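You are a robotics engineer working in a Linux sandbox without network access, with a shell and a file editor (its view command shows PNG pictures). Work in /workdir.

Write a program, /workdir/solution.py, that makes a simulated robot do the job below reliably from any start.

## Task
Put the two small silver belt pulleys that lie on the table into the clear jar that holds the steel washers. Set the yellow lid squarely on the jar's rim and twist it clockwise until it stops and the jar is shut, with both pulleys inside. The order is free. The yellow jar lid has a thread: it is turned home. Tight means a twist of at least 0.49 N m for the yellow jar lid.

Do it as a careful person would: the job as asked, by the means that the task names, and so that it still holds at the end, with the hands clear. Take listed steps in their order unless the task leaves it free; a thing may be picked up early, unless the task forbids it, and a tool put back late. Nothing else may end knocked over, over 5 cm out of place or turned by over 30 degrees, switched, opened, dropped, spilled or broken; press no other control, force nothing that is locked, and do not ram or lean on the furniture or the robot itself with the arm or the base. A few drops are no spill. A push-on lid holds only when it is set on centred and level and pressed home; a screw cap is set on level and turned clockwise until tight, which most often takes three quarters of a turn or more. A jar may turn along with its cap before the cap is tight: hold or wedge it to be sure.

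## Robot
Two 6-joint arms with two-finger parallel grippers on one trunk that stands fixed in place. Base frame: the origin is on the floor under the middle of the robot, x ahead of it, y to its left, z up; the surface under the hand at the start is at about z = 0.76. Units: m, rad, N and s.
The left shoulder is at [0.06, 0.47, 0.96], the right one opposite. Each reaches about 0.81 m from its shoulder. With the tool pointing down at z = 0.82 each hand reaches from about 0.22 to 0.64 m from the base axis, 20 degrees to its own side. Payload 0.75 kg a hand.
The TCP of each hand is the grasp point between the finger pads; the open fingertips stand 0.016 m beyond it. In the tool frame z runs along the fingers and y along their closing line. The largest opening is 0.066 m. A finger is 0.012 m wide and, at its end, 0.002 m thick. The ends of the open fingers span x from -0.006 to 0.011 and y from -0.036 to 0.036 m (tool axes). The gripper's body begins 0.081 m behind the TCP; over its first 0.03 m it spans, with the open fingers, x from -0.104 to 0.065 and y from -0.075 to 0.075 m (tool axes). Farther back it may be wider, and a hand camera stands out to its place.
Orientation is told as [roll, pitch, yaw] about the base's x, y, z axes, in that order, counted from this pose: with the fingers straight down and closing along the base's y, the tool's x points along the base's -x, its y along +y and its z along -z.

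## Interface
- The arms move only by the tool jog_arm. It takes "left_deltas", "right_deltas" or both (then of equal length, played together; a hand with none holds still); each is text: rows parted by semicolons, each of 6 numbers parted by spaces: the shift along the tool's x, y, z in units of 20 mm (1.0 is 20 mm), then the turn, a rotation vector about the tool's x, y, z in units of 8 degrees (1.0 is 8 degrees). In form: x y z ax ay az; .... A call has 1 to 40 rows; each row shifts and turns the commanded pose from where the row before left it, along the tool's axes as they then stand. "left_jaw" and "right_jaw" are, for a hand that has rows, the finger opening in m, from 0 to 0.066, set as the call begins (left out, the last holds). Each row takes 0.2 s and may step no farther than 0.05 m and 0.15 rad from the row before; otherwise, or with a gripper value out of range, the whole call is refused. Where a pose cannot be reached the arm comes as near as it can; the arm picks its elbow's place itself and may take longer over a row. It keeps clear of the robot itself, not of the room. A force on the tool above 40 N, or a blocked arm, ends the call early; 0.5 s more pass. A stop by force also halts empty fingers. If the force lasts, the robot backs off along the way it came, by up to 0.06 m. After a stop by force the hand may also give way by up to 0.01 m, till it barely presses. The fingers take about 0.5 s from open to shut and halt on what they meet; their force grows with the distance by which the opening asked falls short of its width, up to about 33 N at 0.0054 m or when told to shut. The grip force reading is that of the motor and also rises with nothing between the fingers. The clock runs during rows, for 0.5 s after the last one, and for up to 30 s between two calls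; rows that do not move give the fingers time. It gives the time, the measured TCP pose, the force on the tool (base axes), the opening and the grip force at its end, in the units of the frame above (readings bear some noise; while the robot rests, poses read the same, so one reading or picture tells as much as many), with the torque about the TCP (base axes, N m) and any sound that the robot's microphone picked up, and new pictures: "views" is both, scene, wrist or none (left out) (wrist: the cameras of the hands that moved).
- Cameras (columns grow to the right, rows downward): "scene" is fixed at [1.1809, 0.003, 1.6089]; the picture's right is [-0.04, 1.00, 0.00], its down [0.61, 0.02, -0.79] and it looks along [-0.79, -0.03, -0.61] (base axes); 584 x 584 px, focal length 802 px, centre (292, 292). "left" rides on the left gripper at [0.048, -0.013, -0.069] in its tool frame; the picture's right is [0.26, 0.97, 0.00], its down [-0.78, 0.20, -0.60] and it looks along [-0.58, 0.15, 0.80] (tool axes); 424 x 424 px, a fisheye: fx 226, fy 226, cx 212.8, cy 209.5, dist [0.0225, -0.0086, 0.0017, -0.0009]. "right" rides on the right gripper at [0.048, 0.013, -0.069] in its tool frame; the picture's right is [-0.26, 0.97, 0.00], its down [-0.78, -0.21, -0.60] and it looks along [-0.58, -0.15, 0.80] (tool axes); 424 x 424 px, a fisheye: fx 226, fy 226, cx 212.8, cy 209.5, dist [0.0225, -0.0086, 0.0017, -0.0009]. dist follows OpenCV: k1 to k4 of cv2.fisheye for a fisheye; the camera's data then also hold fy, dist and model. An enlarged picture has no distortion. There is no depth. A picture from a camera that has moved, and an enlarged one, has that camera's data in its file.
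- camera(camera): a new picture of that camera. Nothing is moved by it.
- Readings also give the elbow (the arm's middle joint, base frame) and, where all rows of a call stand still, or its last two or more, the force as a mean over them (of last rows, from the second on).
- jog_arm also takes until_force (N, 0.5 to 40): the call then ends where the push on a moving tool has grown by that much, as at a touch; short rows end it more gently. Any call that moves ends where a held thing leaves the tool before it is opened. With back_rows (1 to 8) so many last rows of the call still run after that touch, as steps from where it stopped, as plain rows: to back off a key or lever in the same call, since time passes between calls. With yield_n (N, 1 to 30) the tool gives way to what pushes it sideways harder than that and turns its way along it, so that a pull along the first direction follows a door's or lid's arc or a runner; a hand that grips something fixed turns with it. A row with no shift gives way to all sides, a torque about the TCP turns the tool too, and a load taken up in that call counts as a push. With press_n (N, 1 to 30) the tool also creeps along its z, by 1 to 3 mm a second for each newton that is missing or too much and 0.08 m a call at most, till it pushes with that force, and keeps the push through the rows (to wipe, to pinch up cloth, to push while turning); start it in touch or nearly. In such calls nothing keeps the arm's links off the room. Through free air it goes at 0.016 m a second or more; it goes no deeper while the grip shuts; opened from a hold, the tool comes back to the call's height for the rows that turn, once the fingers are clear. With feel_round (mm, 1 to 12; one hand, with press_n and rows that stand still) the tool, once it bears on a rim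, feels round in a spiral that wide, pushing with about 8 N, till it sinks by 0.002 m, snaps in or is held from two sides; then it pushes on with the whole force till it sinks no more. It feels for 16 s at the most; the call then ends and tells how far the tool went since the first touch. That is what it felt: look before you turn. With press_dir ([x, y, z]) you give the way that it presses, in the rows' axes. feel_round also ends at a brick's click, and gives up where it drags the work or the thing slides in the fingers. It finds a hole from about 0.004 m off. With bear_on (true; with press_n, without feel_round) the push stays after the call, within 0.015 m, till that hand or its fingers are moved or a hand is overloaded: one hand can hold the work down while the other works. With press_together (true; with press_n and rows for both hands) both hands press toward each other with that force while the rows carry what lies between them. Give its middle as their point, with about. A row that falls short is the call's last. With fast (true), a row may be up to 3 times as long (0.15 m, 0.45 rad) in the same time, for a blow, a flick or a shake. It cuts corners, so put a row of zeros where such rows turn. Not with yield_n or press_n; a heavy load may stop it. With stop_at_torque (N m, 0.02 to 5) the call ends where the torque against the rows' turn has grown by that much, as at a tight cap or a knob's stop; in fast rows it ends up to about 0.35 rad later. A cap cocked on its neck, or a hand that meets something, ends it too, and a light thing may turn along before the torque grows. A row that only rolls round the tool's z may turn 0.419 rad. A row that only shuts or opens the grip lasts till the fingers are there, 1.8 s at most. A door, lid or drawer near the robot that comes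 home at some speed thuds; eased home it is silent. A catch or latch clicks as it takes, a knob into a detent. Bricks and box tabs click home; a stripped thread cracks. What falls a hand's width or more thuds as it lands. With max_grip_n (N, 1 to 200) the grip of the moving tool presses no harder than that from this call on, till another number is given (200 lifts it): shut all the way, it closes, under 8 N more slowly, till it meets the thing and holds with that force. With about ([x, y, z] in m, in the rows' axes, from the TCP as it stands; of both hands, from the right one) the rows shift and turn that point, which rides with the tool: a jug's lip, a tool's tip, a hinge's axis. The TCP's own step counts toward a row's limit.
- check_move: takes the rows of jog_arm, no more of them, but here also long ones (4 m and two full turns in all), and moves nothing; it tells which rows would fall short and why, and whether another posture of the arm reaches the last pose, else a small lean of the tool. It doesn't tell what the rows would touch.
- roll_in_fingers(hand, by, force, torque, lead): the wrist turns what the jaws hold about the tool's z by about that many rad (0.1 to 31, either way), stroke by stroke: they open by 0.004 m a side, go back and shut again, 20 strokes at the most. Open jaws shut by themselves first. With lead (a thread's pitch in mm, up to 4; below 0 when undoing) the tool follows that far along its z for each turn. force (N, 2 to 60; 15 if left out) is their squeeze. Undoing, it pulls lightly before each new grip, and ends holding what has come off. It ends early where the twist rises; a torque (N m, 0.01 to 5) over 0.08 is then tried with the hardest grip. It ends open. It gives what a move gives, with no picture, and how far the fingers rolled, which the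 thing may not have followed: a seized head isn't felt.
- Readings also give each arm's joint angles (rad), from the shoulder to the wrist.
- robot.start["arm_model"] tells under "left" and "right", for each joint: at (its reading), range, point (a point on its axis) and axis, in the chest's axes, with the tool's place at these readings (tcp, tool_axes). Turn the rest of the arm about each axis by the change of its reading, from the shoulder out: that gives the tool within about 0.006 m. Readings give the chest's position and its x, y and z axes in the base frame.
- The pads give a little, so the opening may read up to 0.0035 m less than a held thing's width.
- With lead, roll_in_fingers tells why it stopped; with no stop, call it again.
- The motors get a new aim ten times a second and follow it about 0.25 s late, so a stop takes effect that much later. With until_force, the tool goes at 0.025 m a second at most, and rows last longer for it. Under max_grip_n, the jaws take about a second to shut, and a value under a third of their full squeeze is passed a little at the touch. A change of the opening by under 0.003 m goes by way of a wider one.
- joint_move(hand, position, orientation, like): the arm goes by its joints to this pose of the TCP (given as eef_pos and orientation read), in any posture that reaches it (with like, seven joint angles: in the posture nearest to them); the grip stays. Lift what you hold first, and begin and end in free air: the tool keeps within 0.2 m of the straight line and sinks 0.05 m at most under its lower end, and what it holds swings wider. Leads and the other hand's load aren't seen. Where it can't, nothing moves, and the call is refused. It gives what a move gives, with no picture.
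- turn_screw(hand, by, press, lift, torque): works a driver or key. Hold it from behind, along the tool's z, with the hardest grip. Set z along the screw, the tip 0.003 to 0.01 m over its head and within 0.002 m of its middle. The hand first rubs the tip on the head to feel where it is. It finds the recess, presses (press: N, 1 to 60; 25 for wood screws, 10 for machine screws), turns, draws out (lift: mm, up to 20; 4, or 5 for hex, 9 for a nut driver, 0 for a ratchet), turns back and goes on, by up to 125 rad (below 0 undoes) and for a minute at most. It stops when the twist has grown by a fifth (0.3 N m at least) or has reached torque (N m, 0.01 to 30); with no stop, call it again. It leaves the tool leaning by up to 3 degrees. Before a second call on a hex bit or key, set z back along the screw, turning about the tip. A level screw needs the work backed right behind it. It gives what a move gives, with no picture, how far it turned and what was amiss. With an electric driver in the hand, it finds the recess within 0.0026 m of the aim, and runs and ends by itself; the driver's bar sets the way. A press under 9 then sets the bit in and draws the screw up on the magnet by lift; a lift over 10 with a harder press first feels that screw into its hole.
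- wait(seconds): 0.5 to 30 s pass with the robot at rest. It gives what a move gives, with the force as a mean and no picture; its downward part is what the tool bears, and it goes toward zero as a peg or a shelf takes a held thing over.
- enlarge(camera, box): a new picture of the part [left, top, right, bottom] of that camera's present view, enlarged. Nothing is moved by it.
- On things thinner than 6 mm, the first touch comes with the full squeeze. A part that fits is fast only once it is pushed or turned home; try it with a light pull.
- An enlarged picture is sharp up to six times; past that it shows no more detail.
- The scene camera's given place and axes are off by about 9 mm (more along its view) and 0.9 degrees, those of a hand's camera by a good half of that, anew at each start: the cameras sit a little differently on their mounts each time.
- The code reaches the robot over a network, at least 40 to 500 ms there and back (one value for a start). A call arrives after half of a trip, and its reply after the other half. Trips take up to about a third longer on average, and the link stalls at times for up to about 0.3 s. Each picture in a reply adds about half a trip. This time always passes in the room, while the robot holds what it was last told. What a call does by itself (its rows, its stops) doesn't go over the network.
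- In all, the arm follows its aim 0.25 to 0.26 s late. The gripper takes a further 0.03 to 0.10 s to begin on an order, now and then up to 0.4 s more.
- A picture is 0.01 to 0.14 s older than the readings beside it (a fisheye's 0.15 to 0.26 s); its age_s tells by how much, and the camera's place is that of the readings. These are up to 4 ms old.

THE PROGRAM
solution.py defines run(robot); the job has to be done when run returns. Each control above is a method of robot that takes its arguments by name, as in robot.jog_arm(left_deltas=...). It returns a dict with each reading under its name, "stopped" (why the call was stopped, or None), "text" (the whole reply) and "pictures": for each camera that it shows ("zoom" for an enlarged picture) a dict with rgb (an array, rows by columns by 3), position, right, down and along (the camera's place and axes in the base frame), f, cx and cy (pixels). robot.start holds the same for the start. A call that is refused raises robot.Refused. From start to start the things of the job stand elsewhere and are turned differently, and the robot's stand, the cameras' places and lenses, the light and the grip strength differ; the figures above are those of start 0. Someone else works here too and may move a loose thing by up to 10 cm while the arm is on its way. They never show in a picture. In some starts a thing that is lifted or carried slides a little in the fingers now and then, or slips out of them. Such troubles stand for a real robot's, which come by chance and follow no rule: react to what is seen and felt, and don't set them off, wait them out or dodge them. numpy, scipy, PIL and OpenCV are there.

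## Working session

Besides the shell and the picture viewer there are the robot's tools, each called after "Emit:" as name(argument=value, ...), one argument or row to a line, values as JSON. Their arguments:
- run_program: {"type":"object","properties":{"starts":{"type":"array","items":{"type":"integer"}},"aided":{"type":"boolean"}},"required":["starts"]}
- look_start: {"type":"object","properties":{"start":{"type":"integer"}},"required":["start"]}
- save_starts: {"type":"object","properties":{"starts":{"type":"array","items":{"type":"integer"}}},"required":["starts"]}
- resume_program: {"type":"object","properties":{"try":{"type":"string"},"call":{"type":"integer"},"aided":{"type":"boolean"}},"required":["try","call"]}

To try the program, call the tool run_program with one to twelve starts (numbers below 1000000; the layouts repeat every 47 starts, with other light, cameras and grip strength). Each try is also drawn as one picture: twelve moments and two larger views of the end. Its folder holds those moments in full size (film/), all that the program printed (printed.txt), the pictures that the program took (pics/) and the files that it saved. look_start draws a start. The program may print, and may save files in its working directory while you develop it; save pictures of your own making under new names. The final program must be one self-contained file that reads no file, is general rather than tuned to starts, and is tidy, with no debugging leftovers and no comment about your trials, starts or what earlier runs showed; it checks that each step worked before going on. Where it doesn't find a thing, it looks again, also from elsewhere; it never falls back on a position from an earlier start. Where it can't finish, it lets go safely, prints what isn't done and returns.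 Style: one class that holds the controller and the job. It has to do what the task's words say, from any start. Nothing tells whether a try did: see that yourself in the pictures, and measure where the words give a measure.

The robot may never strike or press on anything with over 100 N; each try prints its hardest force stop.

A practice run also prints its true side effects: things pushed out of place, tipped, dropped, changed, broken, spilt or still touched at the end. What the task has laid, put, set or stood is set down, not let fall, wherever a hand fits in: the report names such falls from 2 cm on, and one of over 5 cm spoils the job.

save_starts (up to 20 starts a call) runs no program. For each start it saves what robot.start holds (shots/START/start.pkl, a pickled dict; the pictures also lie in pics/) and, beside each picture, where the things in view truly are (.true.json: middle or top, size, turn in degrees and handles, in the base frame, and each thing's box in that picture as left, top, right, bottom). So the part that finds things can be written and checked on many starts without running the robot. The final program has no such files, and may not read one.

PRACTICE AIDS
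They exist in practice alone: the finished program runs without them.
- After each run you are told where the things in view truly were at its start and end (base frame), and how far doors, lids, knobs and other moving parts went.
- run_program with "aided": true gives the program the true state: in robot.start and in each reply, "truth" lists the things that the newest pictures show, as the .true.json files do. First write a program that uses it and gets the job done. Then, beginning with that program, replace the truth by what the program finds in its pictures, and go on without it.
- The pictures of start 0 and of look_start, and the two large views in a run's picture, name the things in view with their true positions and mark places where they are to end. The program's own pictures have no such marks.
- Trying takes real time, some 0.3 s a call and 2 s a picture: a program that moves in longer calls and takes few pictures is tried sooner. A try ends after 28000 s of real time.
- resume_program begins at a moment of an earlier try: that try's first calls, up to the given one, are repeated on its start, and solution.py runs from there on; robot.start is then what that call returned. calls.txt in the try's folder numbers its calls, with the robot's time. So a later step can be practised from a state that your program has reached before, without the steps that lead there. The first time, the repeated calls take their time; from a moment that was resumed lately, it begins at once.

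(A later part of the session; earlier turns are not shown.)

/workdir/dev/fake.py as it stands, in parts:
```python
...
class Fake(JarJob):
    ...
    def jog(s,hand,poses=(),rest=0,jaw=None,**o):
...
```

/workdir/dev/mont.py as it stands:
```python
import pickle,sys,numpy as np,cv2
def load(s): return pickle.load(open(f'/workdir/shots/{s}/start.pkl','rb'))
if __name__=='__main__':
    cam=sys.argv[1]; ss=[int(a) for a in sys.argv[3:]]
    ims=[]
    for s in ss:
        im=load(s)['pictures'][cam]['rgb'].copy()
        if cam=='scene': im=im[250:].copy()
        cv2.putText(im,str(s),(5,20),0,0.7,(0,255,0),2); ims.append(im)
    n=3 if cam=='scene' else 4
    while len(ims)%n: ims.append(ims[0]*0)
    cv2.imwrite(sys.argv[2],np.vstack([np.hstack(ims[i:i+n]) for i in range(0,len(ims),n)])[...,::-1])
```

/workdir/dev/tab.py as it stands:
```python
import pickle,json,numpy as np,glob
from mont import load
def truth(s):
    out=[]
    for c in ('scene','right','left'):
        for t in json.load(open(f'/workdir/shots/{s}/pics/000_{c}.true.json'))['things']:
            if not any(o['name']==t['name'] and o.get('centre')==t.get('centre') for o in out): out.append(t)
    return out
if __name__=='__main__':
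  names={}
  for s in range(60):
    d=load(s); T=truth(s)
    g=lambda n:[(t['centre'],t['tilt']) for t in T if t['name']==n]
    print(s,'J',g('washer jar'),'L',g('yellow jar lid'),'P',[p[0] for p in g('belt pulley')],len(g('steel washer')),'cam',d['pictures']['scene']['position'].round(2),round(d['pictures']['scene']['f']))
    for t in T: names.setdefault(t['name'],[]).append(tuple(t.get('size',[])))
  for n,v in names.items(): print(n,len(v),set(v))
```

```bash
cd /workdir/dev; sed -n 481,1100p job.py
```

```text
            colours = sample(picture["rgb"], lines)
            level = colours.min(2) if kind == "pulley" else colours[..., 1] - colours[..., 2]
            order, blur = (2, max(0.22 * size, 4)) if kind == "jar" else (1, 5)
            response = -2 * blur ** order * gaussian_filter1d(level, blur, order=order, mode="nearest")
            if kind in ("lid", "capped jar"):
                yellow = grey_closing(gaussian_filter1d(yellowness(colours), 4), (1, int(size) + 1))
                inside, outside = (np.roll(yellow, steps, 1) for steps in (18, -18))
                response *= (3 - 4 * outside / inside.clip(0.05, 0.28)).clip(0, 1)
            lines, response = lines[:, np.abs(offsets) < width], response[:, np.abs(offsets) < width]
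            best, strength = response.argmax(1), response.max(1)
            found = lines[np.arange(len(best)), best]
            good = (best > 0) & (best < response.shape[1] - 1) & (strength > max(5, np.median(strength) / 5))
            good &= ((found > 4) & (found < np.array(picture["rgb"].shape[1::-1]) - 5)).all(1)
            miss = ((found - expected) * normal).sum(1)
            for slack in np.geomspace(width, noise, 8):
                weight = good / (1 + ((miss - basis @ warp) / slack) ** 2) ** 2 / noise ** 2
                warp = np.linalg.solve(basis.T * weight @ basis + stiffness, basis.T * weight @ miss)
        good &= np.abs(miss - basis @ warp) < 2 * noise
        if good.mean() < 0.55 or np.abs(warp[2:]).max() > 0.2 or size < 6:
            return None
        return points[good], found[good], normal[good]

    def measure(self, hand, name, picture, foot, moved=False):
        """Refines the filter by a thing's outline in a hand's picture; moved lets it be anywhere."""
        traced = self.trace(self.kind[name], picture, self.camera(hand), foot)
        if traced is None:
            return False
        points, found, normal = traced
        spokes, ones = found - found.mean(0), np.ones(len(found))
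        size = np.linalg.norm(spokes, axis=1).mean()
        shared = np.c_[0.4 * ones, normal * np.hypot(0.3, 0.00025 * size / SIZE[self.kind[name]][0])]
        basis = np.c_[ones, normal, normal * spokes, normal * spokes[:, ::-1]]
        if self.kind[name] == "capped jar":
            shared = np.c_[shared, 0.025 * basis[:, 3:]]
        noise = np.diag(ones * (0.6 ** 2 + (0.012 * size) ** 2)) + shared @ shared.T
        whiten = np.linalg.inv(np.linalg.cholesky(noise))
        whiten = np.linalg.qr(whiten @ basis)[0].T @ whiten

        def misfit(guess):
            pixels = project(picture, self.camera(hand, guess[:15]), guess[15:] + points)
            return whiten @ ((pixels - found) * normal).sum(1)

        before = self.state.copy(), self.cov.copy()
        if moved:
            self.assume(name, foot)
        if self.absorb(np.r_[self.part[hand], self.part[name]], misfit):
            return True
        self.state, self.cov = before
        return False

    def enlarge(self, source, kind, picture, camera, foot):
        rim = project(picture, camera, foot + self.silhouette(kind, picture, camera, foot))
        full = picture["rgb"].shape[0]
        half = int(np.clip(0.8 * np.ptp(rim, axis=0).max(), full / 12, full / 4))
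        left, top = (int(v) - half for v in rim.mean(0).clip(half, full - half))
        box = [left, top, left + 2 * half, top + 2 * half]
        return self.robot.enlarge(camera=source, box=box)["pictures"]["zoom"]

    def candidates(self, name, picture, camera, centre, reach):
        """Places for a thing, leaving out the other pulley and whatever shines inside the jar."""
        places = self.search(self.kind[name], picture, camera, centre, reach)
        if name in PULLEYS:
            for other in set(PULLEYS) & set(self.standing) - {name}:
                gap = min(0.03, apart(self.value(other), self.value(name)) / 2) if name in self.standing else 0.015
                places = [foot for foot in places if apart(foot, self.value(other)) > gap]
            if "jar" in self.standing:
                places = [foot for foot in places
                          if apart(foot + np.outer([0, 0.02], unit(camera[0] - foot)), self.value("jar")).min() > 0.028]
        return places

    def overview(self):
        """Looks through the scene camera for the things whose place isn't known."""
        picture = self.robot.camera(camera="scene")["pictures"]["scene"]
        camera = given_camera(picture)
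        line = camera[1][:, 2]
        centre = camera[0] + line * (TABLE - camera[0][2]) / line[2]
        for name in [name for name in self.kind if name not in self.standing and name not in self.done]:
            known = [self.value(other) for other in self.standing]
            centre, reach = (np.mean(known, 0), 0.55) if known else (centre, 0.9)
            for foot in self.candidates(name, picture, camera, centre, reach):
                if foot[0] > DECK[0] and self.distance(self.nearest_hand(foot), foot) < 0.8:
                    close_up = self.enlarge("scene", self.kind[name], picture, camera, foot)
                    if self.trace(self.kind[name], close_up, camera, foot) is not None:
                        self.assume(name, foot)
                        self.standing[name] = False
                        break

    def look(self, hand, target):
        """Measures all things that a hand's camera shows, the target closely; tells if it saw that."""
        picture = self.robot.camera(camera=hand)["pictures"][hand]
        index = self.part[hand][:9]
        self.cov[index, index] += np.square([0.0002] * 3 + [0.001] * 3 + [0.0002] * 3)
        for name in sorted({target, *self.standing}, key=lambda n: (n in PULLEYS, n not in self.standing, n != target)):
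            camera, last = self.camera(hand), self.value(name)
            if name != target and apart(last, camera[0]) > 1.3 * (camera[0][2] - TABLE):
                continue
            places = self.candidates(name, picture, camera, last, 0.14)
            for foot in sorted(places, key=lambda place: apart(place, last))[:5]:
                view = self.enlarge(hand, self.kind[name], picture, camera, foot) if name == target else picture
                elsewhere = name == target or apart(foot, last) > 0.015
                if self.measure(hand, name, view, foot) or elsewhere and self.measure(hand, name, view, foot, True):
                    self.standing[name] = True
                    break
            else:
                if name == target:
                    self.standing.pop(name, None)
        return target in self.standing

    def look_from_above(self, hand, name, height, aside=(0, 0, 0), axes=None):
        """Looks for a thing where it is taken to be, leaning out from these axes as little as will do."""
        place = self.value(name)
        upright = attitude(self.bearing(hand, place), 0)
        for lean in np.radians(range(0, 61, 5)):
            rot = turn(-lean * upright[:, 1]) @ (upright if axes is None else axes)
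            pos = np.r_[(place + rot @ (aside - UP * (height - TABLE - 0.04)))[:2], height]
            if self.posture(hand, pos, rot) is not None:
                self.park(self.other(hand))
                self.travel(hand, pos, rot)
                return self.look(hand, name)
        return False

    def guesses(self, name):
        """Where to look for a thing: where it was, where the scene camera sees it, then all around."""
        last = self.value(name)
        if last.any():
            yield last
        for hand in HANDS:
            self.park(hand)
        self.overview()
        if name in self.standing:
            yield self.value(name)
        known = [last] if last.any() else [self.value(other) for other in self.standing]
        places = [np.array([x, y, TABLE]) for x in (0.3, 0.44, 0.58) for y in np.linspace(-0.84, 0.84, 13)]
        if known:
            places = sorted(places, key=lambda place: apart(place, np.mean(known, 0)))[:12]
        yield from sorted(places, key=lambda place: self.nearest_hand(place) != self.nearest_hand(places[0]))

    def locate(self, name):
        """Tells where a thing stands, after finding it with a hand's camera if need be."""
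        if self.standing.get(name):
            return self.value(name)
        for place in self.guesses(name):
            hand = self.nearest_hand(place)
            self.assume(name, np.r_[place[:2], TABLE])
            if self.look_from_above(hand, name, CRUISE + 0.06):
                self.survey(hand, name)
                return self.value(name)
        raise RuntimeError("the %s is nowhere to be seen" % name)

    def survey(self, hand, name):
        """At a hand's first use, learns its errors from several views of a thing."""
        if hand not in self.surveyed:
            for height, spin in ((0.09, 0), (0.03, -0.9), (0.01, 0.9)):
                aside = np.array([0.035 * abs(spin), -0.028 * spin, 0])
                axes = attitude(self.bearing(hand, self.value(name)) + spin, 0)
                if self.look_from_above(hand, name, CRUISE + height, aside, axes) and spin:
                    self.surveyed.add(hand)

    def inspect(self, hand, name):
        if not self.look_from_above(hand, name, CRUISE + 0.02):
            raise RuntimeError("lost sight of the " + name)

    def require_sight(self, hand, name, shift):
        """Looks at a thing closely; it must be there, within shift of where it was."""
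        last = self.value(name) - self.tool(hand)[0]
        if not self.look(hand, name):
            raise RuntimeError("lost sight of the " + name)
        if apart(self.value(name) - self.tool(hand)[0], last) > shift:
            raise RuntimeError("the %s has moved" % name)

    # ---- handling ----

    def clearance(self, pos, rot, opening, ignore):
        """The gap that the hand leaves to the things and to the deck, coming down to this pose."""
        share = np.linspace(0, 1, 9)[:, None]
        points = [(1 - share) * [-0.004 + 0.015 * u, side * (opening / 2 + 0.003 * v), 0.016]
                  + share * [-0.036 + 0.06 * u, side * (opening / 2 + 0.042 * v), -0.081]
                  for u, v, side in itertools.product((0, 0.5, 1), (0, 1), (-1, 1))]
        points.append(np.mgrid[-0.104:0.065:8j, -0.075:0.075:7j, -0.11:-0.081:2j].reshape(3, -1).T)
        points.append(np.mgrid[0.03:0.07:3j, -0.033:0.033:4j, -0.07:-0.055:2j].reshape(3, -1).T)
        points = pos + np.vstack(points) @ rot.T
        gaps = [np.maximum(points[:, 0] - DECK[0], points[:, 2] - DECK[1]).min()]
        for name in set(self.standing) - set(ignore):
            radius, height = SIZE[self.kind[name]]
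            gaps.append(np.maximum(apart(points, self.value(name)) - radius, points[:, 2] - TABLE - height).min())
        return min(gaps)

    def grip_place(self, name, foot, rot):
        """Where the TCP is when it holds a thing that stands at foot."""
        below, depth = HOLD[self.kind[name]]
        height = SIZE[self.kind[name]][1] - below + 0.005 * np.linalg.norm(rot[:2, 2])
        return foot + UP * height - depth * rot[:, 2]

    def plan_grip(self, hand, name, goal=None):
        """Tool axes with which a thing can be taken without touching others, and put at goal."""
        feet = [self.value(name)] + ([] if goal is None else [goal])
        bearing = self.bearing(hand, max(feet, key=lambda foot: apart(foot, self.shoulder[hand])))
        opening, options = OPENING[self.kind[name]], []
        for spin, lean in itertools.product(np.radians(range(-120, 121, 15)), np.radians(range(-20, 56, 5))):
            rot = attitude(bearing + spin, lean)
            places = [self.grip_place(name, foot, rot) for foot in feet]
            gap = min(self.clearance(pos, rot, opening, ignore) for pos, ignore in zip(places, ([name], [name, "jar"])))
            options.append((abs(lean) + 0.15 * abs(spin) + 60 * max(0, 0.014 - gap), rot, places))
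        for _, rot, places in sorted(options, key=lambda option: option[0]):
            places += [np.r_[pos[:2], CRUISE + 0.02] for pos in places]
            if all(self.posture(hand, pos, rot) is not None for pos in places[::-1]):
                return rot
        raise RuntimeError("the %s is out of the %s hand's reach" % (name, hand))

    def elbow_room(self, jar, foot):
        """How far a jar stands from the place where the hand's body is when it takes a thing at foot."""
        inward = (self.shoulder[self.nearest_hand(jar, foot)] - foot) * LEVEL
        slant = 0.5 * max(np.linalg.norm(inward) - PLUMB_REACH, 0)
        return apart(foot + np.outer([0.06, 0.06 + slant], unit(inward)), jar).min()

    def free_spot(self, name, suits):
        """A near place for a thing, with a clear way there, whose distances from the shoulders suit.
        It keeps to the area between the places where things were seen, which is surely bare table."""
        foot, shares = self.value(name), np.linspace(0, 1, 25)[:, None, None]
        spots = foot + np.mgrid[-0.25:0.25:0.005, -0.25:0.25:0.005, :1].reshape(3, -1).T
        distances = np.array([apart(spots, self.shoulder[hand]) for hand in HANDS])
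        farthest = np.maximum(distances, [[self.distance(hand, foot)] for hand in HANDS]).min(0)
        good = suits(distances) & (farthest <= max(SLANT_REACH, farthest.min())) & (spots[:, 0] > DECK[0] + 0.08)
        others = {other: self.value(other) for other in self.standing if other != name}
        for place in others.values():
            gaps = apart(foot + shares * (spots - foot), place)
            good &= (gaps[-1] > 0.075) & ((gaps.min(0) > min(0.07, gaps[0, 0] - 0.001)) | (name != "jar"))
        area = cv2.convexHull(np.float32([place[:2] * 1000 for place in [foot, *others.values(), *self.cleared]]))

        def cost(spot):
            return apart(spot, foot) + 2 * max(0.005 - cv2.pointPolygonTest(area, spot[:2] * 1000, True) / 1000, 0)

        for spot in sorted(spots[good], key=cost):
            pairs = [(spot, place) for place in others.values()] if name == "jar" else [(self.value("jar"), spot)]
            if all(self.elbow_room(*pair) > 0.07 for pair in pairs):
                return spot
        raise RuntimeError("there is no free place for the %s within reach" % name)

    @staticmethod
    def other(hand):
        return HANDS[hand == HANDS[0]]

    def distance(self, hand, *places):
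        return apart(places, self.shoulder[hand]).max()

    def nearest_hand(self, *places):
        return min(HANDS, key=lambda hand: self.distance(hand, *places))

    def require_grip(self, hand, kind):
        if not -0.008 < self.reading[hand + "_opening"] - 2 * OUTLINE[kind][-1][0] < 0.006:
            raise RuntimeError("the %s hand has no proper grip on the %s" % (hand, kind))

    def take(self, hand, name, rot):
        """Comes down on a thing, looking once more on the way, and grips it."""
        pos = self.grip_place(name, self.value(name), rot)
        self.travel(hand, np.r_[pos[:2], CRUISE], rot, jaw=OPENING[self.kind[name]])
        self.move(hand, pos + 0.034 * UP, rot)
        self.require_sight(hand, name, 0.005)
        if self.lower(hand, self.grip_place(name, self.value(name), rot)) > 0.004:
            raise RuntimeError("the fingers can't get down round the " + name)
        pos, rot = self.tool(hand)
        foot = self.value(name)
        self.held[hand] = Hold(name, rot.T @ (foot - pos) * [1, 0, 1], rot, foot)
        self.cleared.append(foot)
        del self.standing[name]
        if name == "jar" and self.home is None:
            self.home = foot
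        self.jog(hand, rest=5, jaw=0.0)
        self.require_grip(hand, self.kind[name])

    def fetch(self, hand, name, goal=None):
        self.survey(hand, name)
        self.inspect(hand, name)
        self.take(hand, name, self.plan_grip(hand, name, goal))

    def check_hold(self, hand):
        """Measures how the lid sits in the fingers, for it may have slid."""
        hold, (pos, rot) = self.held[hand], self.tool(hand)
        self.require_grip(hand, "lid")
        self.assume(hold.name, pos + rot @ hold.offset, [0.004] * 3)
        if self.measure(hand, hold.name, self.robot.camera(camera=hand)["pictures"][hand], self.value(hold.name)):
            pos, rot = self.tool(hand)
            self.held[hand] = hold._replace(offset=rot.T @ (self.value(hold.name) - pos))
            return True
        return False

    def let_go(self, hand, opening):
        hold = self.held[hand]
        if hold.name == "jar":
            self.excess = turn_vector(turn(UP * self.excess) @ hold.rot @ self.tool(hand)[1].T)[2]
        self.held[hand] = None
        self.jog(hand, rest=5, jaw=opening)

    def set_down(self, hand, foot, height):
        """Carries the held thing to a place at this height above the table, and stands it there.
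        A jar that has turned along with its lid is turned back."""
        hold = self.held[hand]
        rot = turn(UP * self.excess) @ hold.rot if "thread" in self.done else hold.rot
        pos = foot - rot @ hold.offset
        if self.tool(hand)[0][2] > pos[2] + 0.004 or apart(self.tool(hand)[0], pos) > 0.01:
            self.travel(hand, pos + height * UP, rot)
            self.move(hand, pos + 0.011 * UP, rot, step=0.015)
            if self.lower(hand, pos - 0.02 * UP) < 0.004:
                raise RuntimeError("nothing bears the " + hold.name)
        self.assume(hold.name, foot)
        self.standing[hold.name] = False
        self.let_go(hand, OPENING[self.kind[hold.name]])
        self.rise(hand)

    def shift(self, name, spot):
        hand = self.nearest_hand(self.value(name), spot)
        self.fetch(hand, name, spot)
        self.set_down(hand, spot, 0.018 if name == "jar" else 0.12)
        self.inspect(hand, name)

    def bring_jar_near(self):
        """Stands the jar out of the way, where a hand can turn its lid from straight above."""
        self.shift("jar", self.free_spot("jar", lambda distances: distances.min(0) < PLUMB_REACH - 0.012))

    def carrier(self, name):
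        """The hand that can bring a thing to the jar. If need be, the other hand passes the thing
        over first, or the jar makes room."""
        jar, foot = self.locate("jar"), self.locate(name)
        giver, taker = self.nearest_hand(foot), self.nearest_hand(jar)
        if giver != taker and min(self.distance(giver, jar), self.distance(taker, foot)) > SLANT_REACH:
            self.shift(name, self.free_spot(name, lambda distances: distances.max(0) < SLANT_REACH - 0.035))
        elif self.elbow_room(jar, foot) < 0.05:
            self.locate("lid")
            self.bring_jar_near()
        return self.nearest_hand(self.value("jar"), self.value(name))

    def recover(self):
        """Puts back whatever the hands still hold, and takes them out of the way."""
        for hand, hold in self.held.items():
            if hold:
                self.jog(hand, rest=3)
                if self.reading[hand + "_opening"] > 0.008:
                    self.set_down(hand, hold.origin, 0.05 if hold.name == "jar" else 0.12)
                else:
                    self.assume(hold.name, np.r_[self.tool(hand)[0][:2], TABLE])
                    self.let_go(hand, 0.02)
        for hand in HANDS:
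            self.park(hand)

    # ---- the job ----

    def prepare(self):
        for hand in HANDS:
            self.park(hand)
            self.fit_mount(hand, [self.robot.start["pictures"][hand], self.robot.camera(camera=hand)["pictures"][hand]])
        self.overview()

    def stow(self, name):
        """Takes a pulley into the jar's neck, as deep as the fingers fit, and lets go of it there.
        The fingers shut again before they leave, or they would wedge in the neck."""
        hand = self.carrier(name)
        self.fetch(hand, name)
        self.inspect(hand, "jar")
        middle = self.held[hand].offset + self.held[hand].rot.T @ UP * 0.008
        for lean in np.radians(range(0, 61, 5)):
            rot = attitude(self.bearing(hand, self.value("jar")), lean)
            offset = UP * (0.095 + 0.012 * lean ** 2) + 0.005 * rot[:, 2] * LEVEL - rot @ middle
            if self.posture(hand, self.value("jar") + offset + 0.055 * UP, rot) is not None:
                break
        self.travel(hand, self.value("jar") + offset + 0.05 * UP, rot)
        self.move(hand, self.value("jar") + offset + 0.024 * UP, rot)
        self.require_sight(hand, "jar", 0.006)
        if self.lower(hand, self.value("jar") + offset) > 0.006:
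            raise RuntimeError("the %s doesn't enter the jar" % name)
        self.require_grip(hand, "pulley")
        for jaw in (self.reading[hand + "_opening"] + 0.006, 0.004):
            self.jog(hand, rest=5, jaw=jaw)
        if self.reading[hand + "_opening"] > 0.008:
            raise RuntimeError("the %s sticks in the fingers" % name)
        self.held[hand] = None
        self.done.add(name)
        self.rise(hand)

    def slip_on(self, hand):
        """Hooks one side of the tilted lid over the neck, draws it across and levels it, so that
        the narrow play between the two needn't be hit. Tells how high above its seat the lid ends."""
        _, offset, rot, _ = self.held[hand]
        rim = self.value("jar") + SIZE["jar"][1] * UP
        hinge = unit((rim - self.shoulder[hand]) * LEVEL)

        def place(aside, up, tilt=HOOK):
            return rim + aside * np.cross(hinge, UP) + up * UP - turn(tilt * hinge) @ rot @ offset

        for up in (0.034, 0.018):
            self.move(hand, place(0.003, up), turn(HOOK * hinge) @ rot)
        self.lower(hand, place(0.003, -0.002))
        for _ in range(3):
            self.nudge(hand, place(-0.002, 0), down=0.0015)
        for tilt in HOOK * np.array([0.75, 0.5, 0.25, 0, 0]):
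            spin = turn_vector(self.tool(hand)[1].T @ turn(tilt * hinge) @ rot)
            self.nudge(hand, place(0, 0, tilt), down=0.0015, spin=spin)
        return self.lower(hand, place(0, SEAT - SIZE["jar"][1] - 0.012, 0)) - 0.012

    def cap(self):
        """Sets the lid on the jar's neck; it must slide down to the thread."""
        self.locate("lid")
        jar = self.locate("jar")
        if self.distance(self.nearest_hand(jar), jar) > PLUMB_REACH:
            self.bring_jar_near()
        hand = self.carrier("lid")
        self.fetch(hand, "lid", self.value("jar") + SEAT * UP)
        if not self.look_from_above(hand, "jar", CRUISE, (-0.045, 0, 0.03), self.held[hand].rot):
            raise RuntimeError("lost sight of the jar")
        if not self.check_hold(hand):
            raise RuntimeError("the lid sits askew in the fingers")
        if not -0.007 < self.slip_on(hand) < 0.013:
            raise RuntimeError("the lid doesn't sit squarely on the jar")
        self.let_go(hand, OPEN)
        self.kind["jar"], self.excess = "capped jar", -THREAD
        self.done.add("lid")
        self.assume("jar", self.value("jar"), (0.005, 0.005, 0.002))
        self.rise(hand)

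    def take_capped(self, spin):
        """Grips the lid on the jar from straight above; tells with which hand."""
        hand = self.nearest_hand(self.locate("jar"))
        self.survey(hand, "jar")
        self.inspect(hand, "jar")
        self.take(hand, "jar", attitude(self.bearing(hand, self.value("jar")), 0) @ turn(UP * spin))
        return hand

    def thread(self):
        """Runs the lid down its thread under a light push, until the jar turns along."""
        hand = self.take_capped(-2.8)
        foot = self.held[hand].origin
        self.nudge(hand, foot, down=0.007)
        for _ in range(14):
            self.nudge(hand, foot, down=0.0002, spin=0.35 * UP)
        self.nudge(hand, down=-0.007)
        self.require_grip(hand, "lid")

    def offer(self, hand):
        """Lifts the jar by its lid to where the other hand can come at it level; tells that hand's axes."""
        foot = MEETING * [1, np.sign(self.shoulder[hand][1]), 1]
        bearing = self.bearing(self.other(hand), foot)
        pos = foot + UP * self.held[hand].offset[2]
        rots = [attitude(bearing + spin, 0) for spin in (0, np.pi)]
        self.travel(hand, pos, max(rots, key=lambda rot: self.roll_to(hand, pos, rot)))
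        self.require_grip(hand, "lid")
        self.assume("jar", foot + self.tool(hand)[0] - pos, (0.008, 0.008, 0.005))
        return attitude(bearing, np.pi / 2)

    def hold_jar(self, holder, level):
        """Brings the open fingers round the offered jar, looking at it on the way, and grips it."""
        def place(back, up=0.0):
            return self.value("jar") + (0.036 + up) * UP - back * level[:, 2]

        for back, up in ((0.11, 0.04), (0.09, 0.07), (0.14, 0.06)):
            self.swing_to(holder, self.posture(holder, place(back, up), level, pitch=-0.8))
            if self.look(holder, "jar"):
                break
        else:
            raise RuntimeError("the %s hand doesn't see the jar" % holder)
        for back in (0.075, 0.05):
            self.move(holder, place(back), level, step=0.012, jaw=OPEN)
            self.look(holder, "jar")
        self.move(holder, place(0), level, step=0.012)
        self.jog(holder, rest=5, jaw=0.0)
        self.require_grip(holder, "capped jar")

    def wring(self, hand, holder):
        """Turns the lid in small steps until both hands feel that it is tight."""
        twists = [0.0]
        while np.mean(twists[-2:]) < TIGHT:
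            if len(twists) > 60:
                raise RuntimeError("the lid doesn't get tight")
            if abs(self.joints[hand][5]) > 2.9:
                self.jog(holder, rest=5, jaw=OPEN)
                self.nudge(hand, spin=-1.5 * UP)
                self.jog(holder, rest=5, jaw=0.0)
                twists.append(0.0)
            self.nudge(hand, spin=(0.07 if twists[-1] < 0.35 else 0.03) * UP)
            twists.append((self.reading[hand + "_wrist_torque"][2] - self.reading[holder + "_wrist_torque"][2]) / 2)
        self.nudge(hand, spin=-0.06 * UP)

    def tighten(self):
        hand = next((hand for hand in HANDS if self.held[hand]), None) or self.take_capped(1 + self.excess / 2)
        holder = self.other(hand)
        level = self.offer(hand)
        try:
            self.hold_jar(holder, level)
            self.wring(hand, holder)
            self.done.add("tight")
        finally:
            self.standing.pop("jar", None)
            self.jog(holder, rest=5, jaw=OPEN)
            self.move(holder, self.tool(holder)[0] - 0.13 * level[:, 2] + 0.015 * UP)
            self.park(holder)
        self.check_hold(hand)
        self.set_down(hand, self.held[hand].origin, 0.05)

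    def put_back(self):
        if apart(self.locate("jar"), self.home) > 0.03:
            self.shift("jar", self.home)

    def attempt(self, name, step):
        """Tries a step a few times, tidying up after each failure; tells if it is done."""
        for failures in range(5):
            try:
                if failures:
                    self.recover()
                if name not in self.done:
                    step()
                    self.done.add(name)
                break
            except (RuntimeError, self.robot.Refused) as trouble:
                print("Trouble:", trouble)
        return name in self.done

    def run(self):
        steps = [("ready", self.prepare, "the arms aren't ready"),
                 (PULLEYS[0], lambda: self.stow(PULLEYS[0]), "the first pulley isn't in the jar"),
                 (PULLEYS[1], lambda: self.stow(PULLEYS[1]), "the second pulley isn't in the jar"),
                 ("lid", self.cap, "the lid isn't on the jar"),
                 ("thread", self.thread, "the lid isn't screwed down"),
                 ("tight", self.tighten, "the lid isn't tight"),
                 ("home", self.put_back, "the jar isn't seen standing in its place")]
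        for name, step, _ in steps:
            if not self.attempt(name, step):
                break
        self.attempt("clear", self.recover)
        lacks = [lack for name, _, lack in steps if name not in self.done]
        print("Not done: " + "; ".join(lacks) if lacks else "Done: both pulleys are in the jar and its lid is tight.")


def run(robot):
    JarJob(robot).run()
```

```bash
cd /workdir/dev; cat wrap.py; cat edl.py; cat rp.py; cat fv.py; cat fake.py; cat t_start.py
```

```text
import pickle, traceback
np.set_printoptions(precision=4, suppress=True, linewidth=250)
LOGF = open('trace.txt', 'w')
def note(*a): print(*a, file=LOGF, flush=True)
class Proxy:
    def __init__(s, robot):
        s.r = robot; s.start = robot.start; s.Refused = robot.Refused; s.log = [('start', {}, s.strip(robot.start))]; s.j = None
    def strip(s, o):
        o = dict(o); o['pictures'] = {c: dict(p, rgb=cv2.imencode('.png', p['rgb'])[1]) for c, p in o.get('pictures', {}).items()}; return o
    def __getattr__(s, n):
        def f(**k):
            o = getattr(s.r, n)(**k); e = s.strip(o); j = s.j
            if n == 'camera': e['snap'] = pickle.dumps({a: v for a, v in j.__dict__.items() if a not in ('robot', 'reading', 'held')})
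            s.log.append((n, k, e))
            t = [l for l in o['text'].split('\n') if not l.startswith(('time', 'left_', 'right_', 'chest')) and 'joints allow' not in l]
            if t and n not in ('camera', 'enlarge'): note('   ##', len(s.log) - 1, t)
            return o
        return f
class Traced(JarJob):
    def tag(s): return '%3d %5.1f' % (len(s.robot.log) - 1, s.reading['time'])
    def tr(s, names=('yellow jar lid', 'washer jar', 'belt pulley'), cam='scene'):
        if s.robot.start.get('truth'):
            o = s.robot.camera(camera=cam)
            note('      TRUTH', *['%s %s y%d t%d |' % (t['name'].split()[-1], t['centre'], t['yaw'], t['tilt']) for t in sorted(o['truth'], key=lambda t: t['name']) if t['name'] in names])
    def st(s, h):
        r = s.reading; p, R = s.tool(h)
        return '%s z%s F%s T%s o%.4f' % (p, np.round(np.degrees(R[:2, 2]), 1), r[h + '_wrist_force'], r[h + '_wrist_torque'], r[h + '_opening'])
    def move(s, hand, pos, rot=None, **k):
        try: return JarJob.move(s, hand, pos, rot, **k)
        finally: note(s.tag(), '   mv', hand[0], 'err', np.round((s.tool(hand)[0] - pos) * 1000, 1), s.st(hand))
    def nudge(s, hand, toward=None, *a, **k):
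        try: return JarJob.nudge(s, hand, toward, *a, **k)
        finally: note(s.tag(), '   nd', hand[0], '' if toward is None else np.round((s.tool(hand)[0] - toward) * 1000, 1), 'lag %.1f' % (1000 * (s.read_pose(hand)[0][2] - s.command[hand][0][2])), s.st(hand), s.reading[s.other(hand) + '_wrist_torque'][2])
    def look(s, hand, target):
        s.target = target
        try: return JarJob.look(s, hand, target)
        finally: s.target = None
    def measure(s, hand, name, picture, foot, moved=False):
        b = s.value(name) - s.tool(hand)[0]; ok = JarJob.measure(s, hand, name, picture, foot, moved)
        note(s.tag(), '   see', hand[0], name, 'fish' if 'model' in picture else 'zoom', 'MOVED' * moved, ok, s.value(name) if ok else foot, 'rel', np.round((s.value(name) - s.tool(hand)[0] - b) * 1000, 1)); return ok
def traced(n):
    def f(s, *a, **k):
        note(s.tag(), '>', n, *[x for x in a if isinstance(x, (str, float, list)) and len(str(x)) < 80 or isinstance(x, np.ndarray) and x.ndim == 1])
        if n in TRUTH_BEFORE: s.tr()
        try: r = getattr(JarJob, n)(s, *a, **k)
        except Exception as e: note(s.tag(), '!!', n, repr(e)); raise
        if n == 'plan_grip': note('      plan z', r[:, 2], 'x', r[:, 0])
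        if n == 'overview': note('      found', {x: s.value(x) for x in s.standing})
        if n == 'survey': note('      errors', np.round(s.value(a[0]) * 1000))
        if n in ('take', 'let_go', 'hold_jar'): note('      ', s.st(a[0]))
        if n in ('lower', 'check_hold', 'free_spot'): note('      =', n, r)
        if n in TRUTH_AFTER: s.tr()
        return r
    return f
TRUTH_AFTER = ('take', 'let_go', 'thread', 'offer', 'hold_jar', 'wring')
TRUTH_BEFORE = ('recover',)
for n in 'stow cap fetch take let_go survey overview locate plan_grip thread tighten hold_jar shift recover set_down screw lower offer check_hold free_spot put_back wring'.split():
    if hasattr(JarJob, n): setattr(Traced, n, traced(n))
def run(robot):
    p = Proxy(robot); j = p.j = Traced(p)
    try:
        j.run(); extra(j)
    except Exception:
        note(traceback.format_exc()); print(traceback.format_exc()[-400:])
    finally: pickle.dump(p.log, open('log.pkl', 'wb'))
def extra(j): pass
class Ed:
    def __init__(e,f='job.py'): e.f=f; e.s=open(f).read()
    def rep(e,a,b,cnt=1):
        assert e.s.count(a)==cnt,(a,e.s.count(a)); e.s=e.s.replace(a,b)
    def between(e,a,b,new):
        i=e.s.index(a); k=e.s.index(b,i); e.s=e.s[:i]+new+e.s[k:]
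    def save(e): open(e.f,'w').write(e.s)
import sys,pickle,numpy as np,cv2
from job import *
from m2 import mont
np.set_printoptions(precision=4,suppress=True,linewidth=200)
def getlog(run): return pickle.load(open(f'/workdir/runs/{run}/log.pkl','rb'))
def pic(e):
    p=dict(list(e[2]['pictures'].values())[0]); p['rgb']=cv2.imdecode(p['rgb'],1); return p
def job(e):
    j=JarJob.__new__(JarJob); j.__dict__.update(pickle.loads(e[2]['snap'])); return j
def draw(j,p,cam,kind,foot,S=600):
    im=cv2.resize(p['rgb'][...,::-1],(S,S),interpolation=cv2.INTER_CUBIC); k=S/p['rgb'].shape[0]
    for f in np.reshape(foot,(-1,3)):
        for q in project(p,cam,f+j.silhouette(kind,p,cam,f)): cv2.circle(im,tuple(int(v) for v in (q+.5)*k),1,(255,0,0),-1)
        t=j.trace(kind,p,cam,f)
        if t is not None:
            for q in t[1]: cv2.circle(im,tuple(int(v) for v in (q+.5)*k),2,(0,0,255),-1)
    return im
if __name__=='__main__':
    log=getlog(sys.argv[1]); mont([pic(log[int(i)])['rgb'][...,::-1].copy() for i in sys.argv[4:]],n=int(sys.argv[2]),S=int(sys.argv[3]))
import sys
from rp import *
ims=[]
for a in sys.argv[3:]:
    run,i,name=a.split(':'); log=getlog(run); i=int(i); k=i
    while log[k][0]!='camera': k-=1
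    j=job(log[k]); h=log[k][1]['camera']; name={'1':PULLEYS[0],'2':PULLEYS[1]}.get(name,name); cam=j.camera(h); p=pic(log[k])
    c=sorted(j.candidates(name,p,cam,j.value(name),0.14),key=lambda f:apart(f,j.value(name))); print(a,j.value(name),c)
    f=c[0] if c else j.value(name)
    ims.append(draw(j,p,cam,j.kind[name],f))
    ims.append(draw(j,pic(log[k+1]),cam,j.kind[name],f) if log[k+1][0]=='enlarge' else np.dstack([(yellowness(p['rgb'])*500).clip(0,255).astype(np.uint8)]*3))
mont(ims,n=int(sys.argv[1]),S=int(sys.argv[2]))
import sys,numpy as np
from job import *
from tab import truth
from mont import load
np.set_printoptions(precision=3,suppress=True,linewidth=200)
class R:
    class Refused(Exception): pass
class Fake(JarJob):
    def __init__(s,n,seed):
        r=R(); r.start=load(n); JarJob.__init__(s,r); s.notes=[]; s.rng=np.random.default_rng(seed*100+n)
        T=truth(n); g=lambda nm:[np.r_[t['centre'][:2],TABLE] for t in T if t['name']==nm]
        s.T={'jar':g('washer jar')[0],PULLEYS[0]:g('belt pulley')[0],PULLEYS[1]:g('belt pulley')[1]}
        if seed%2: s.T[PULLEYS[0]],s.T[PULLEYS[1]]=s.T[PULLEYS[1]],s.T[PULLEYS[0]]
        L=g('yellow jar lid')
        if not L:
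            p=r.start['pictures']['scene']; c=given_camera(p); J=s.search('jar',p,c,s.T['jar'],0.08)
            L=[s.search('lid',p,c,s.T['jar'],0.4)[0]+(s.T['jar']-J[0] if J else 0)]; s.notes.append('L%s'%L[0][:2])
        s.T['lid']=L[0]
        if seed>1:
            k=list(s.T)[s.rng.integers(4)]
            while 1:
                p=s.T[k]+np.r_[unit(s.rng.normal(size=2))*s.rng.uniform(.03,.1),0]
                if min(apart(p,q) for kk,q in s.T.items() if kk!=k)>0.07 and s.distance(s.nearest_hand(p),p)<0.68 and p[0]>0.25: break
            s.T[k]=p; s.notes.append('moved %s %s'%(k[:3],p[:2]))
        s.j0=s.T['jar'].copy(); s.lifts=0; s.ctx=''
    def lead(s,h,p): return np.zeros(6)
    def fit_mount(s,*a): pass
    def prepare(s):
        for h in HANDS: s.park(h)
        s.overview()
    def flag(s,t):
        if t not in s.notes: s.notes.append(t)
    def jog(s,hand,poses=(),rest=0,jaw=None,**o):
        for p,r in poses:
            q=s.inverse(hand,p,r,s.joints[hand]); a=s.arm[hand]
            if np.minimum(q-a['range'][:,0],a['range'][:,1]-q).min()<0.01: s.flag('RANGE%d@%s'%(np.minimum(q-a['range'][:,0],a['range'][:,1]-q).argmin(),s.ctx))
            d=np.linalg.norm(p-WRIST_TO_TCP*r[:,2]-s.shoulder[hand])
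            if d>WRIST_REACH+0.008: s.flag('FAR%.3f@%s'%(round(d,2),s.ctx))
            s.joints[hand]=q; s.command[hand]=p,r
            if not s.held[hand] or True:
                g=s.clearance(p,r,0.04,[k for k in s.standing if apart(s.value(k),p+0.02*r[:,2])<0.03])
                if g<0.004: s.flag('GAP@%s'%s.ctx)
    def swing_to(s,h,q):
        s.joints[h]=q; s.command[h]=s.forward(h,q)[:2]
    def overview(s):
        for k in s.kind:
            if k not in s.standing and k not in s.done: s.assume(k,s.T[k]); s.standing[k]=False
    def look(s,h,t):
        if any(x and x.name==t for x in s.held.values()): s.standing[t]=True; return True
        for k in {t,*s.standing}:
            if apart(s.T[k],s.tool(h)[0])<0.25: s.assume(k,s.T[k]); s.standing[k]=True
        return t in s.standing
    def require_grip(s,*a): pass
    def check_hold(s,h): return True
    def lower(s,h,pos):
        d={'set_down':0.02,'slip_on':0.012}.get(sys._getframe(1).f_code.co_name,0)
        s.move(h,pos+d*UP); return d
    def wring(s,h,o):
        s.notes.append('q6 %.1f'%s.joints[h][5]); s.nudge(h,spin=0.4*UP)
    def take(s,h,n,rot):
        s.notes.append('%s:%s%d'%(h[0],n[:3],np.degrees(np.arccos(-rot[2,2]-1e-9))+.5)); JarJob.take(s,h,n,rot)
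    def let_go(s,h,o):
        H=s.held[h]; p,r=s.tool(h); f=p+r@H.offset
        if H.name in('jar',) and apart(f,s.T[H.name])>0.005: s.notes.append('(%.0fcm)'%(100*apart(f,s.T[H.name])))
        s.T[H.name]=np.r_[f[:2],TABLE]; JarJob.let_go(s,h,o)
def ctx(n):
    def f(s,*a,**k):
        old=s.ctx; s.ctx=n
        try: return getattr(JarJob,n)(s,*a,**k)
        finally: s.ctx=old
    return f
for n in 'stow cap slip_on thread offer hold_jar set_down look_from_above tighten fetch'.split(): setattr(Fake,n,ctx(n))
if __name__=='__main__':
    import io,contextlib
    for seed in map(int,sys.argv[1].split(',')):
        for n in (map(int,sys.argv[3:]) if sys.argv[3:] else range(47)):
            j=Fake(n,seed); b=io.StringIO()
            with contextlib.redirect_stdout(b): j.run()
            out=' | '.join(dict.fromkeys(l for l in b.getvalue().split('\n') if l and not l.startswith('Done')))
            line=' '.join(j.notes)+' '+out
            if sys.argv[2]=='all' or out or '@' in line: print(seed,n,line)
import sys,time,numpy as np,cv2
from job import *
from mont import load
from tab import truth
np.set_printoptions(precision=1,suppress=True,linewidth=200)
class Fake:
    def __init__(s,d): s.start=d; s.n=0
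    def camera(s,camera): return s.start
    def enlarge(s,camera,box):
        p=dict(s.start['pictures'][camera]); k=3; s.n+=1
        p['rgb']=cv2.resize(p['rgb'][box[1]:box[3],box[0]:box[2]],None,fx=k,fy=k,interpolation=cv2.INTER_CUBIC); p['f']*=k; p['cx']=(p['cx']-box[0])*k; p['cy']=(p['cy']-box[1])*k
        return {'pictures':{'zoom':p}}
ms=[]
for s in range(60):
    f=Fake(load(s)); j=JarJob(f); t=time.time(); miss=j.overview(['lid','jar',*PULLEYS]); T=truth(s); e=[]
    for n in j.standing:
        c=[t['centre'] for t in T if t['name']=={'lid':'yellow jar lid','jar':'washer jar'}.get(n,'belt pulley')]
        e.append(apart(c,j.value(n)).min()*1000 if c else -1)
    t=time.time()-t
    if len(sys.argv)>1:
        for h in HANDS: j.fit_mount(h,[f.start['pictures'][h]]); ms.append(j.value(h)[9:]*1000)
    if miss or max(e)>35 or f.n>4: print(s,miss,np.array(e),f.n,round(t,1))
if ms: ms=np.array(ms); print((ms[:,0]==0).sum(),ms.mean(0),ms.std(0),np.abs(ms).max(0))
```

```bash
cd /workdir/dev; sed -i "s/miss=j.overview(\['lid','jar',\*PULLEYS\]);/j.overview(); miss=[k for k in j.kind if k not in j.standing];/" t_start.py; time python3 t_start.py; python3 - <<'E'
s=open('fake.py').read()
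s=s.replace("    def jog(s,hand,poses=(),rest=0,jaw=None,**o):\n","    def jog(s,hand,poses=(),rest=0,jaw=None,**o):\n        if jaw is not None: s.reading=dict(s.reading,**{hand+'_opening':max(jaw,0.0) if jaw>0 else 0.02})\n")
open('fake.py','w').write(s)
E
time python3 fake.py 0 err
```

```text
7 ['second pulley'] [-1.  18.  19.3] 12 2.2
10 [] [7.1 7.3 4.8 5.2] 5 2.0
15 [] [16.9  7.3  8.8  8. ] 5 1.6
18 [] [48.5 39.7 31.1 34.5] 4 2.0
24 [] [-1.  47.9 36.3 41.7] 4 2.0
25 ['jar'] [-1.   8.3  8.3] 3 1.6
51 [] [-1.  15.9 16.6 18.6] 6 2.0
real	1m53.209s
user	1m43.924s
sys	0m9.817s

real	0m39.621s
user	0m39.628s
sys	0m0.168s
```

```bash
cd /workdir/dev; cat job.py wrap.py > ../solution.py; cp job.py job_023.py
```

```text
(no output)
```

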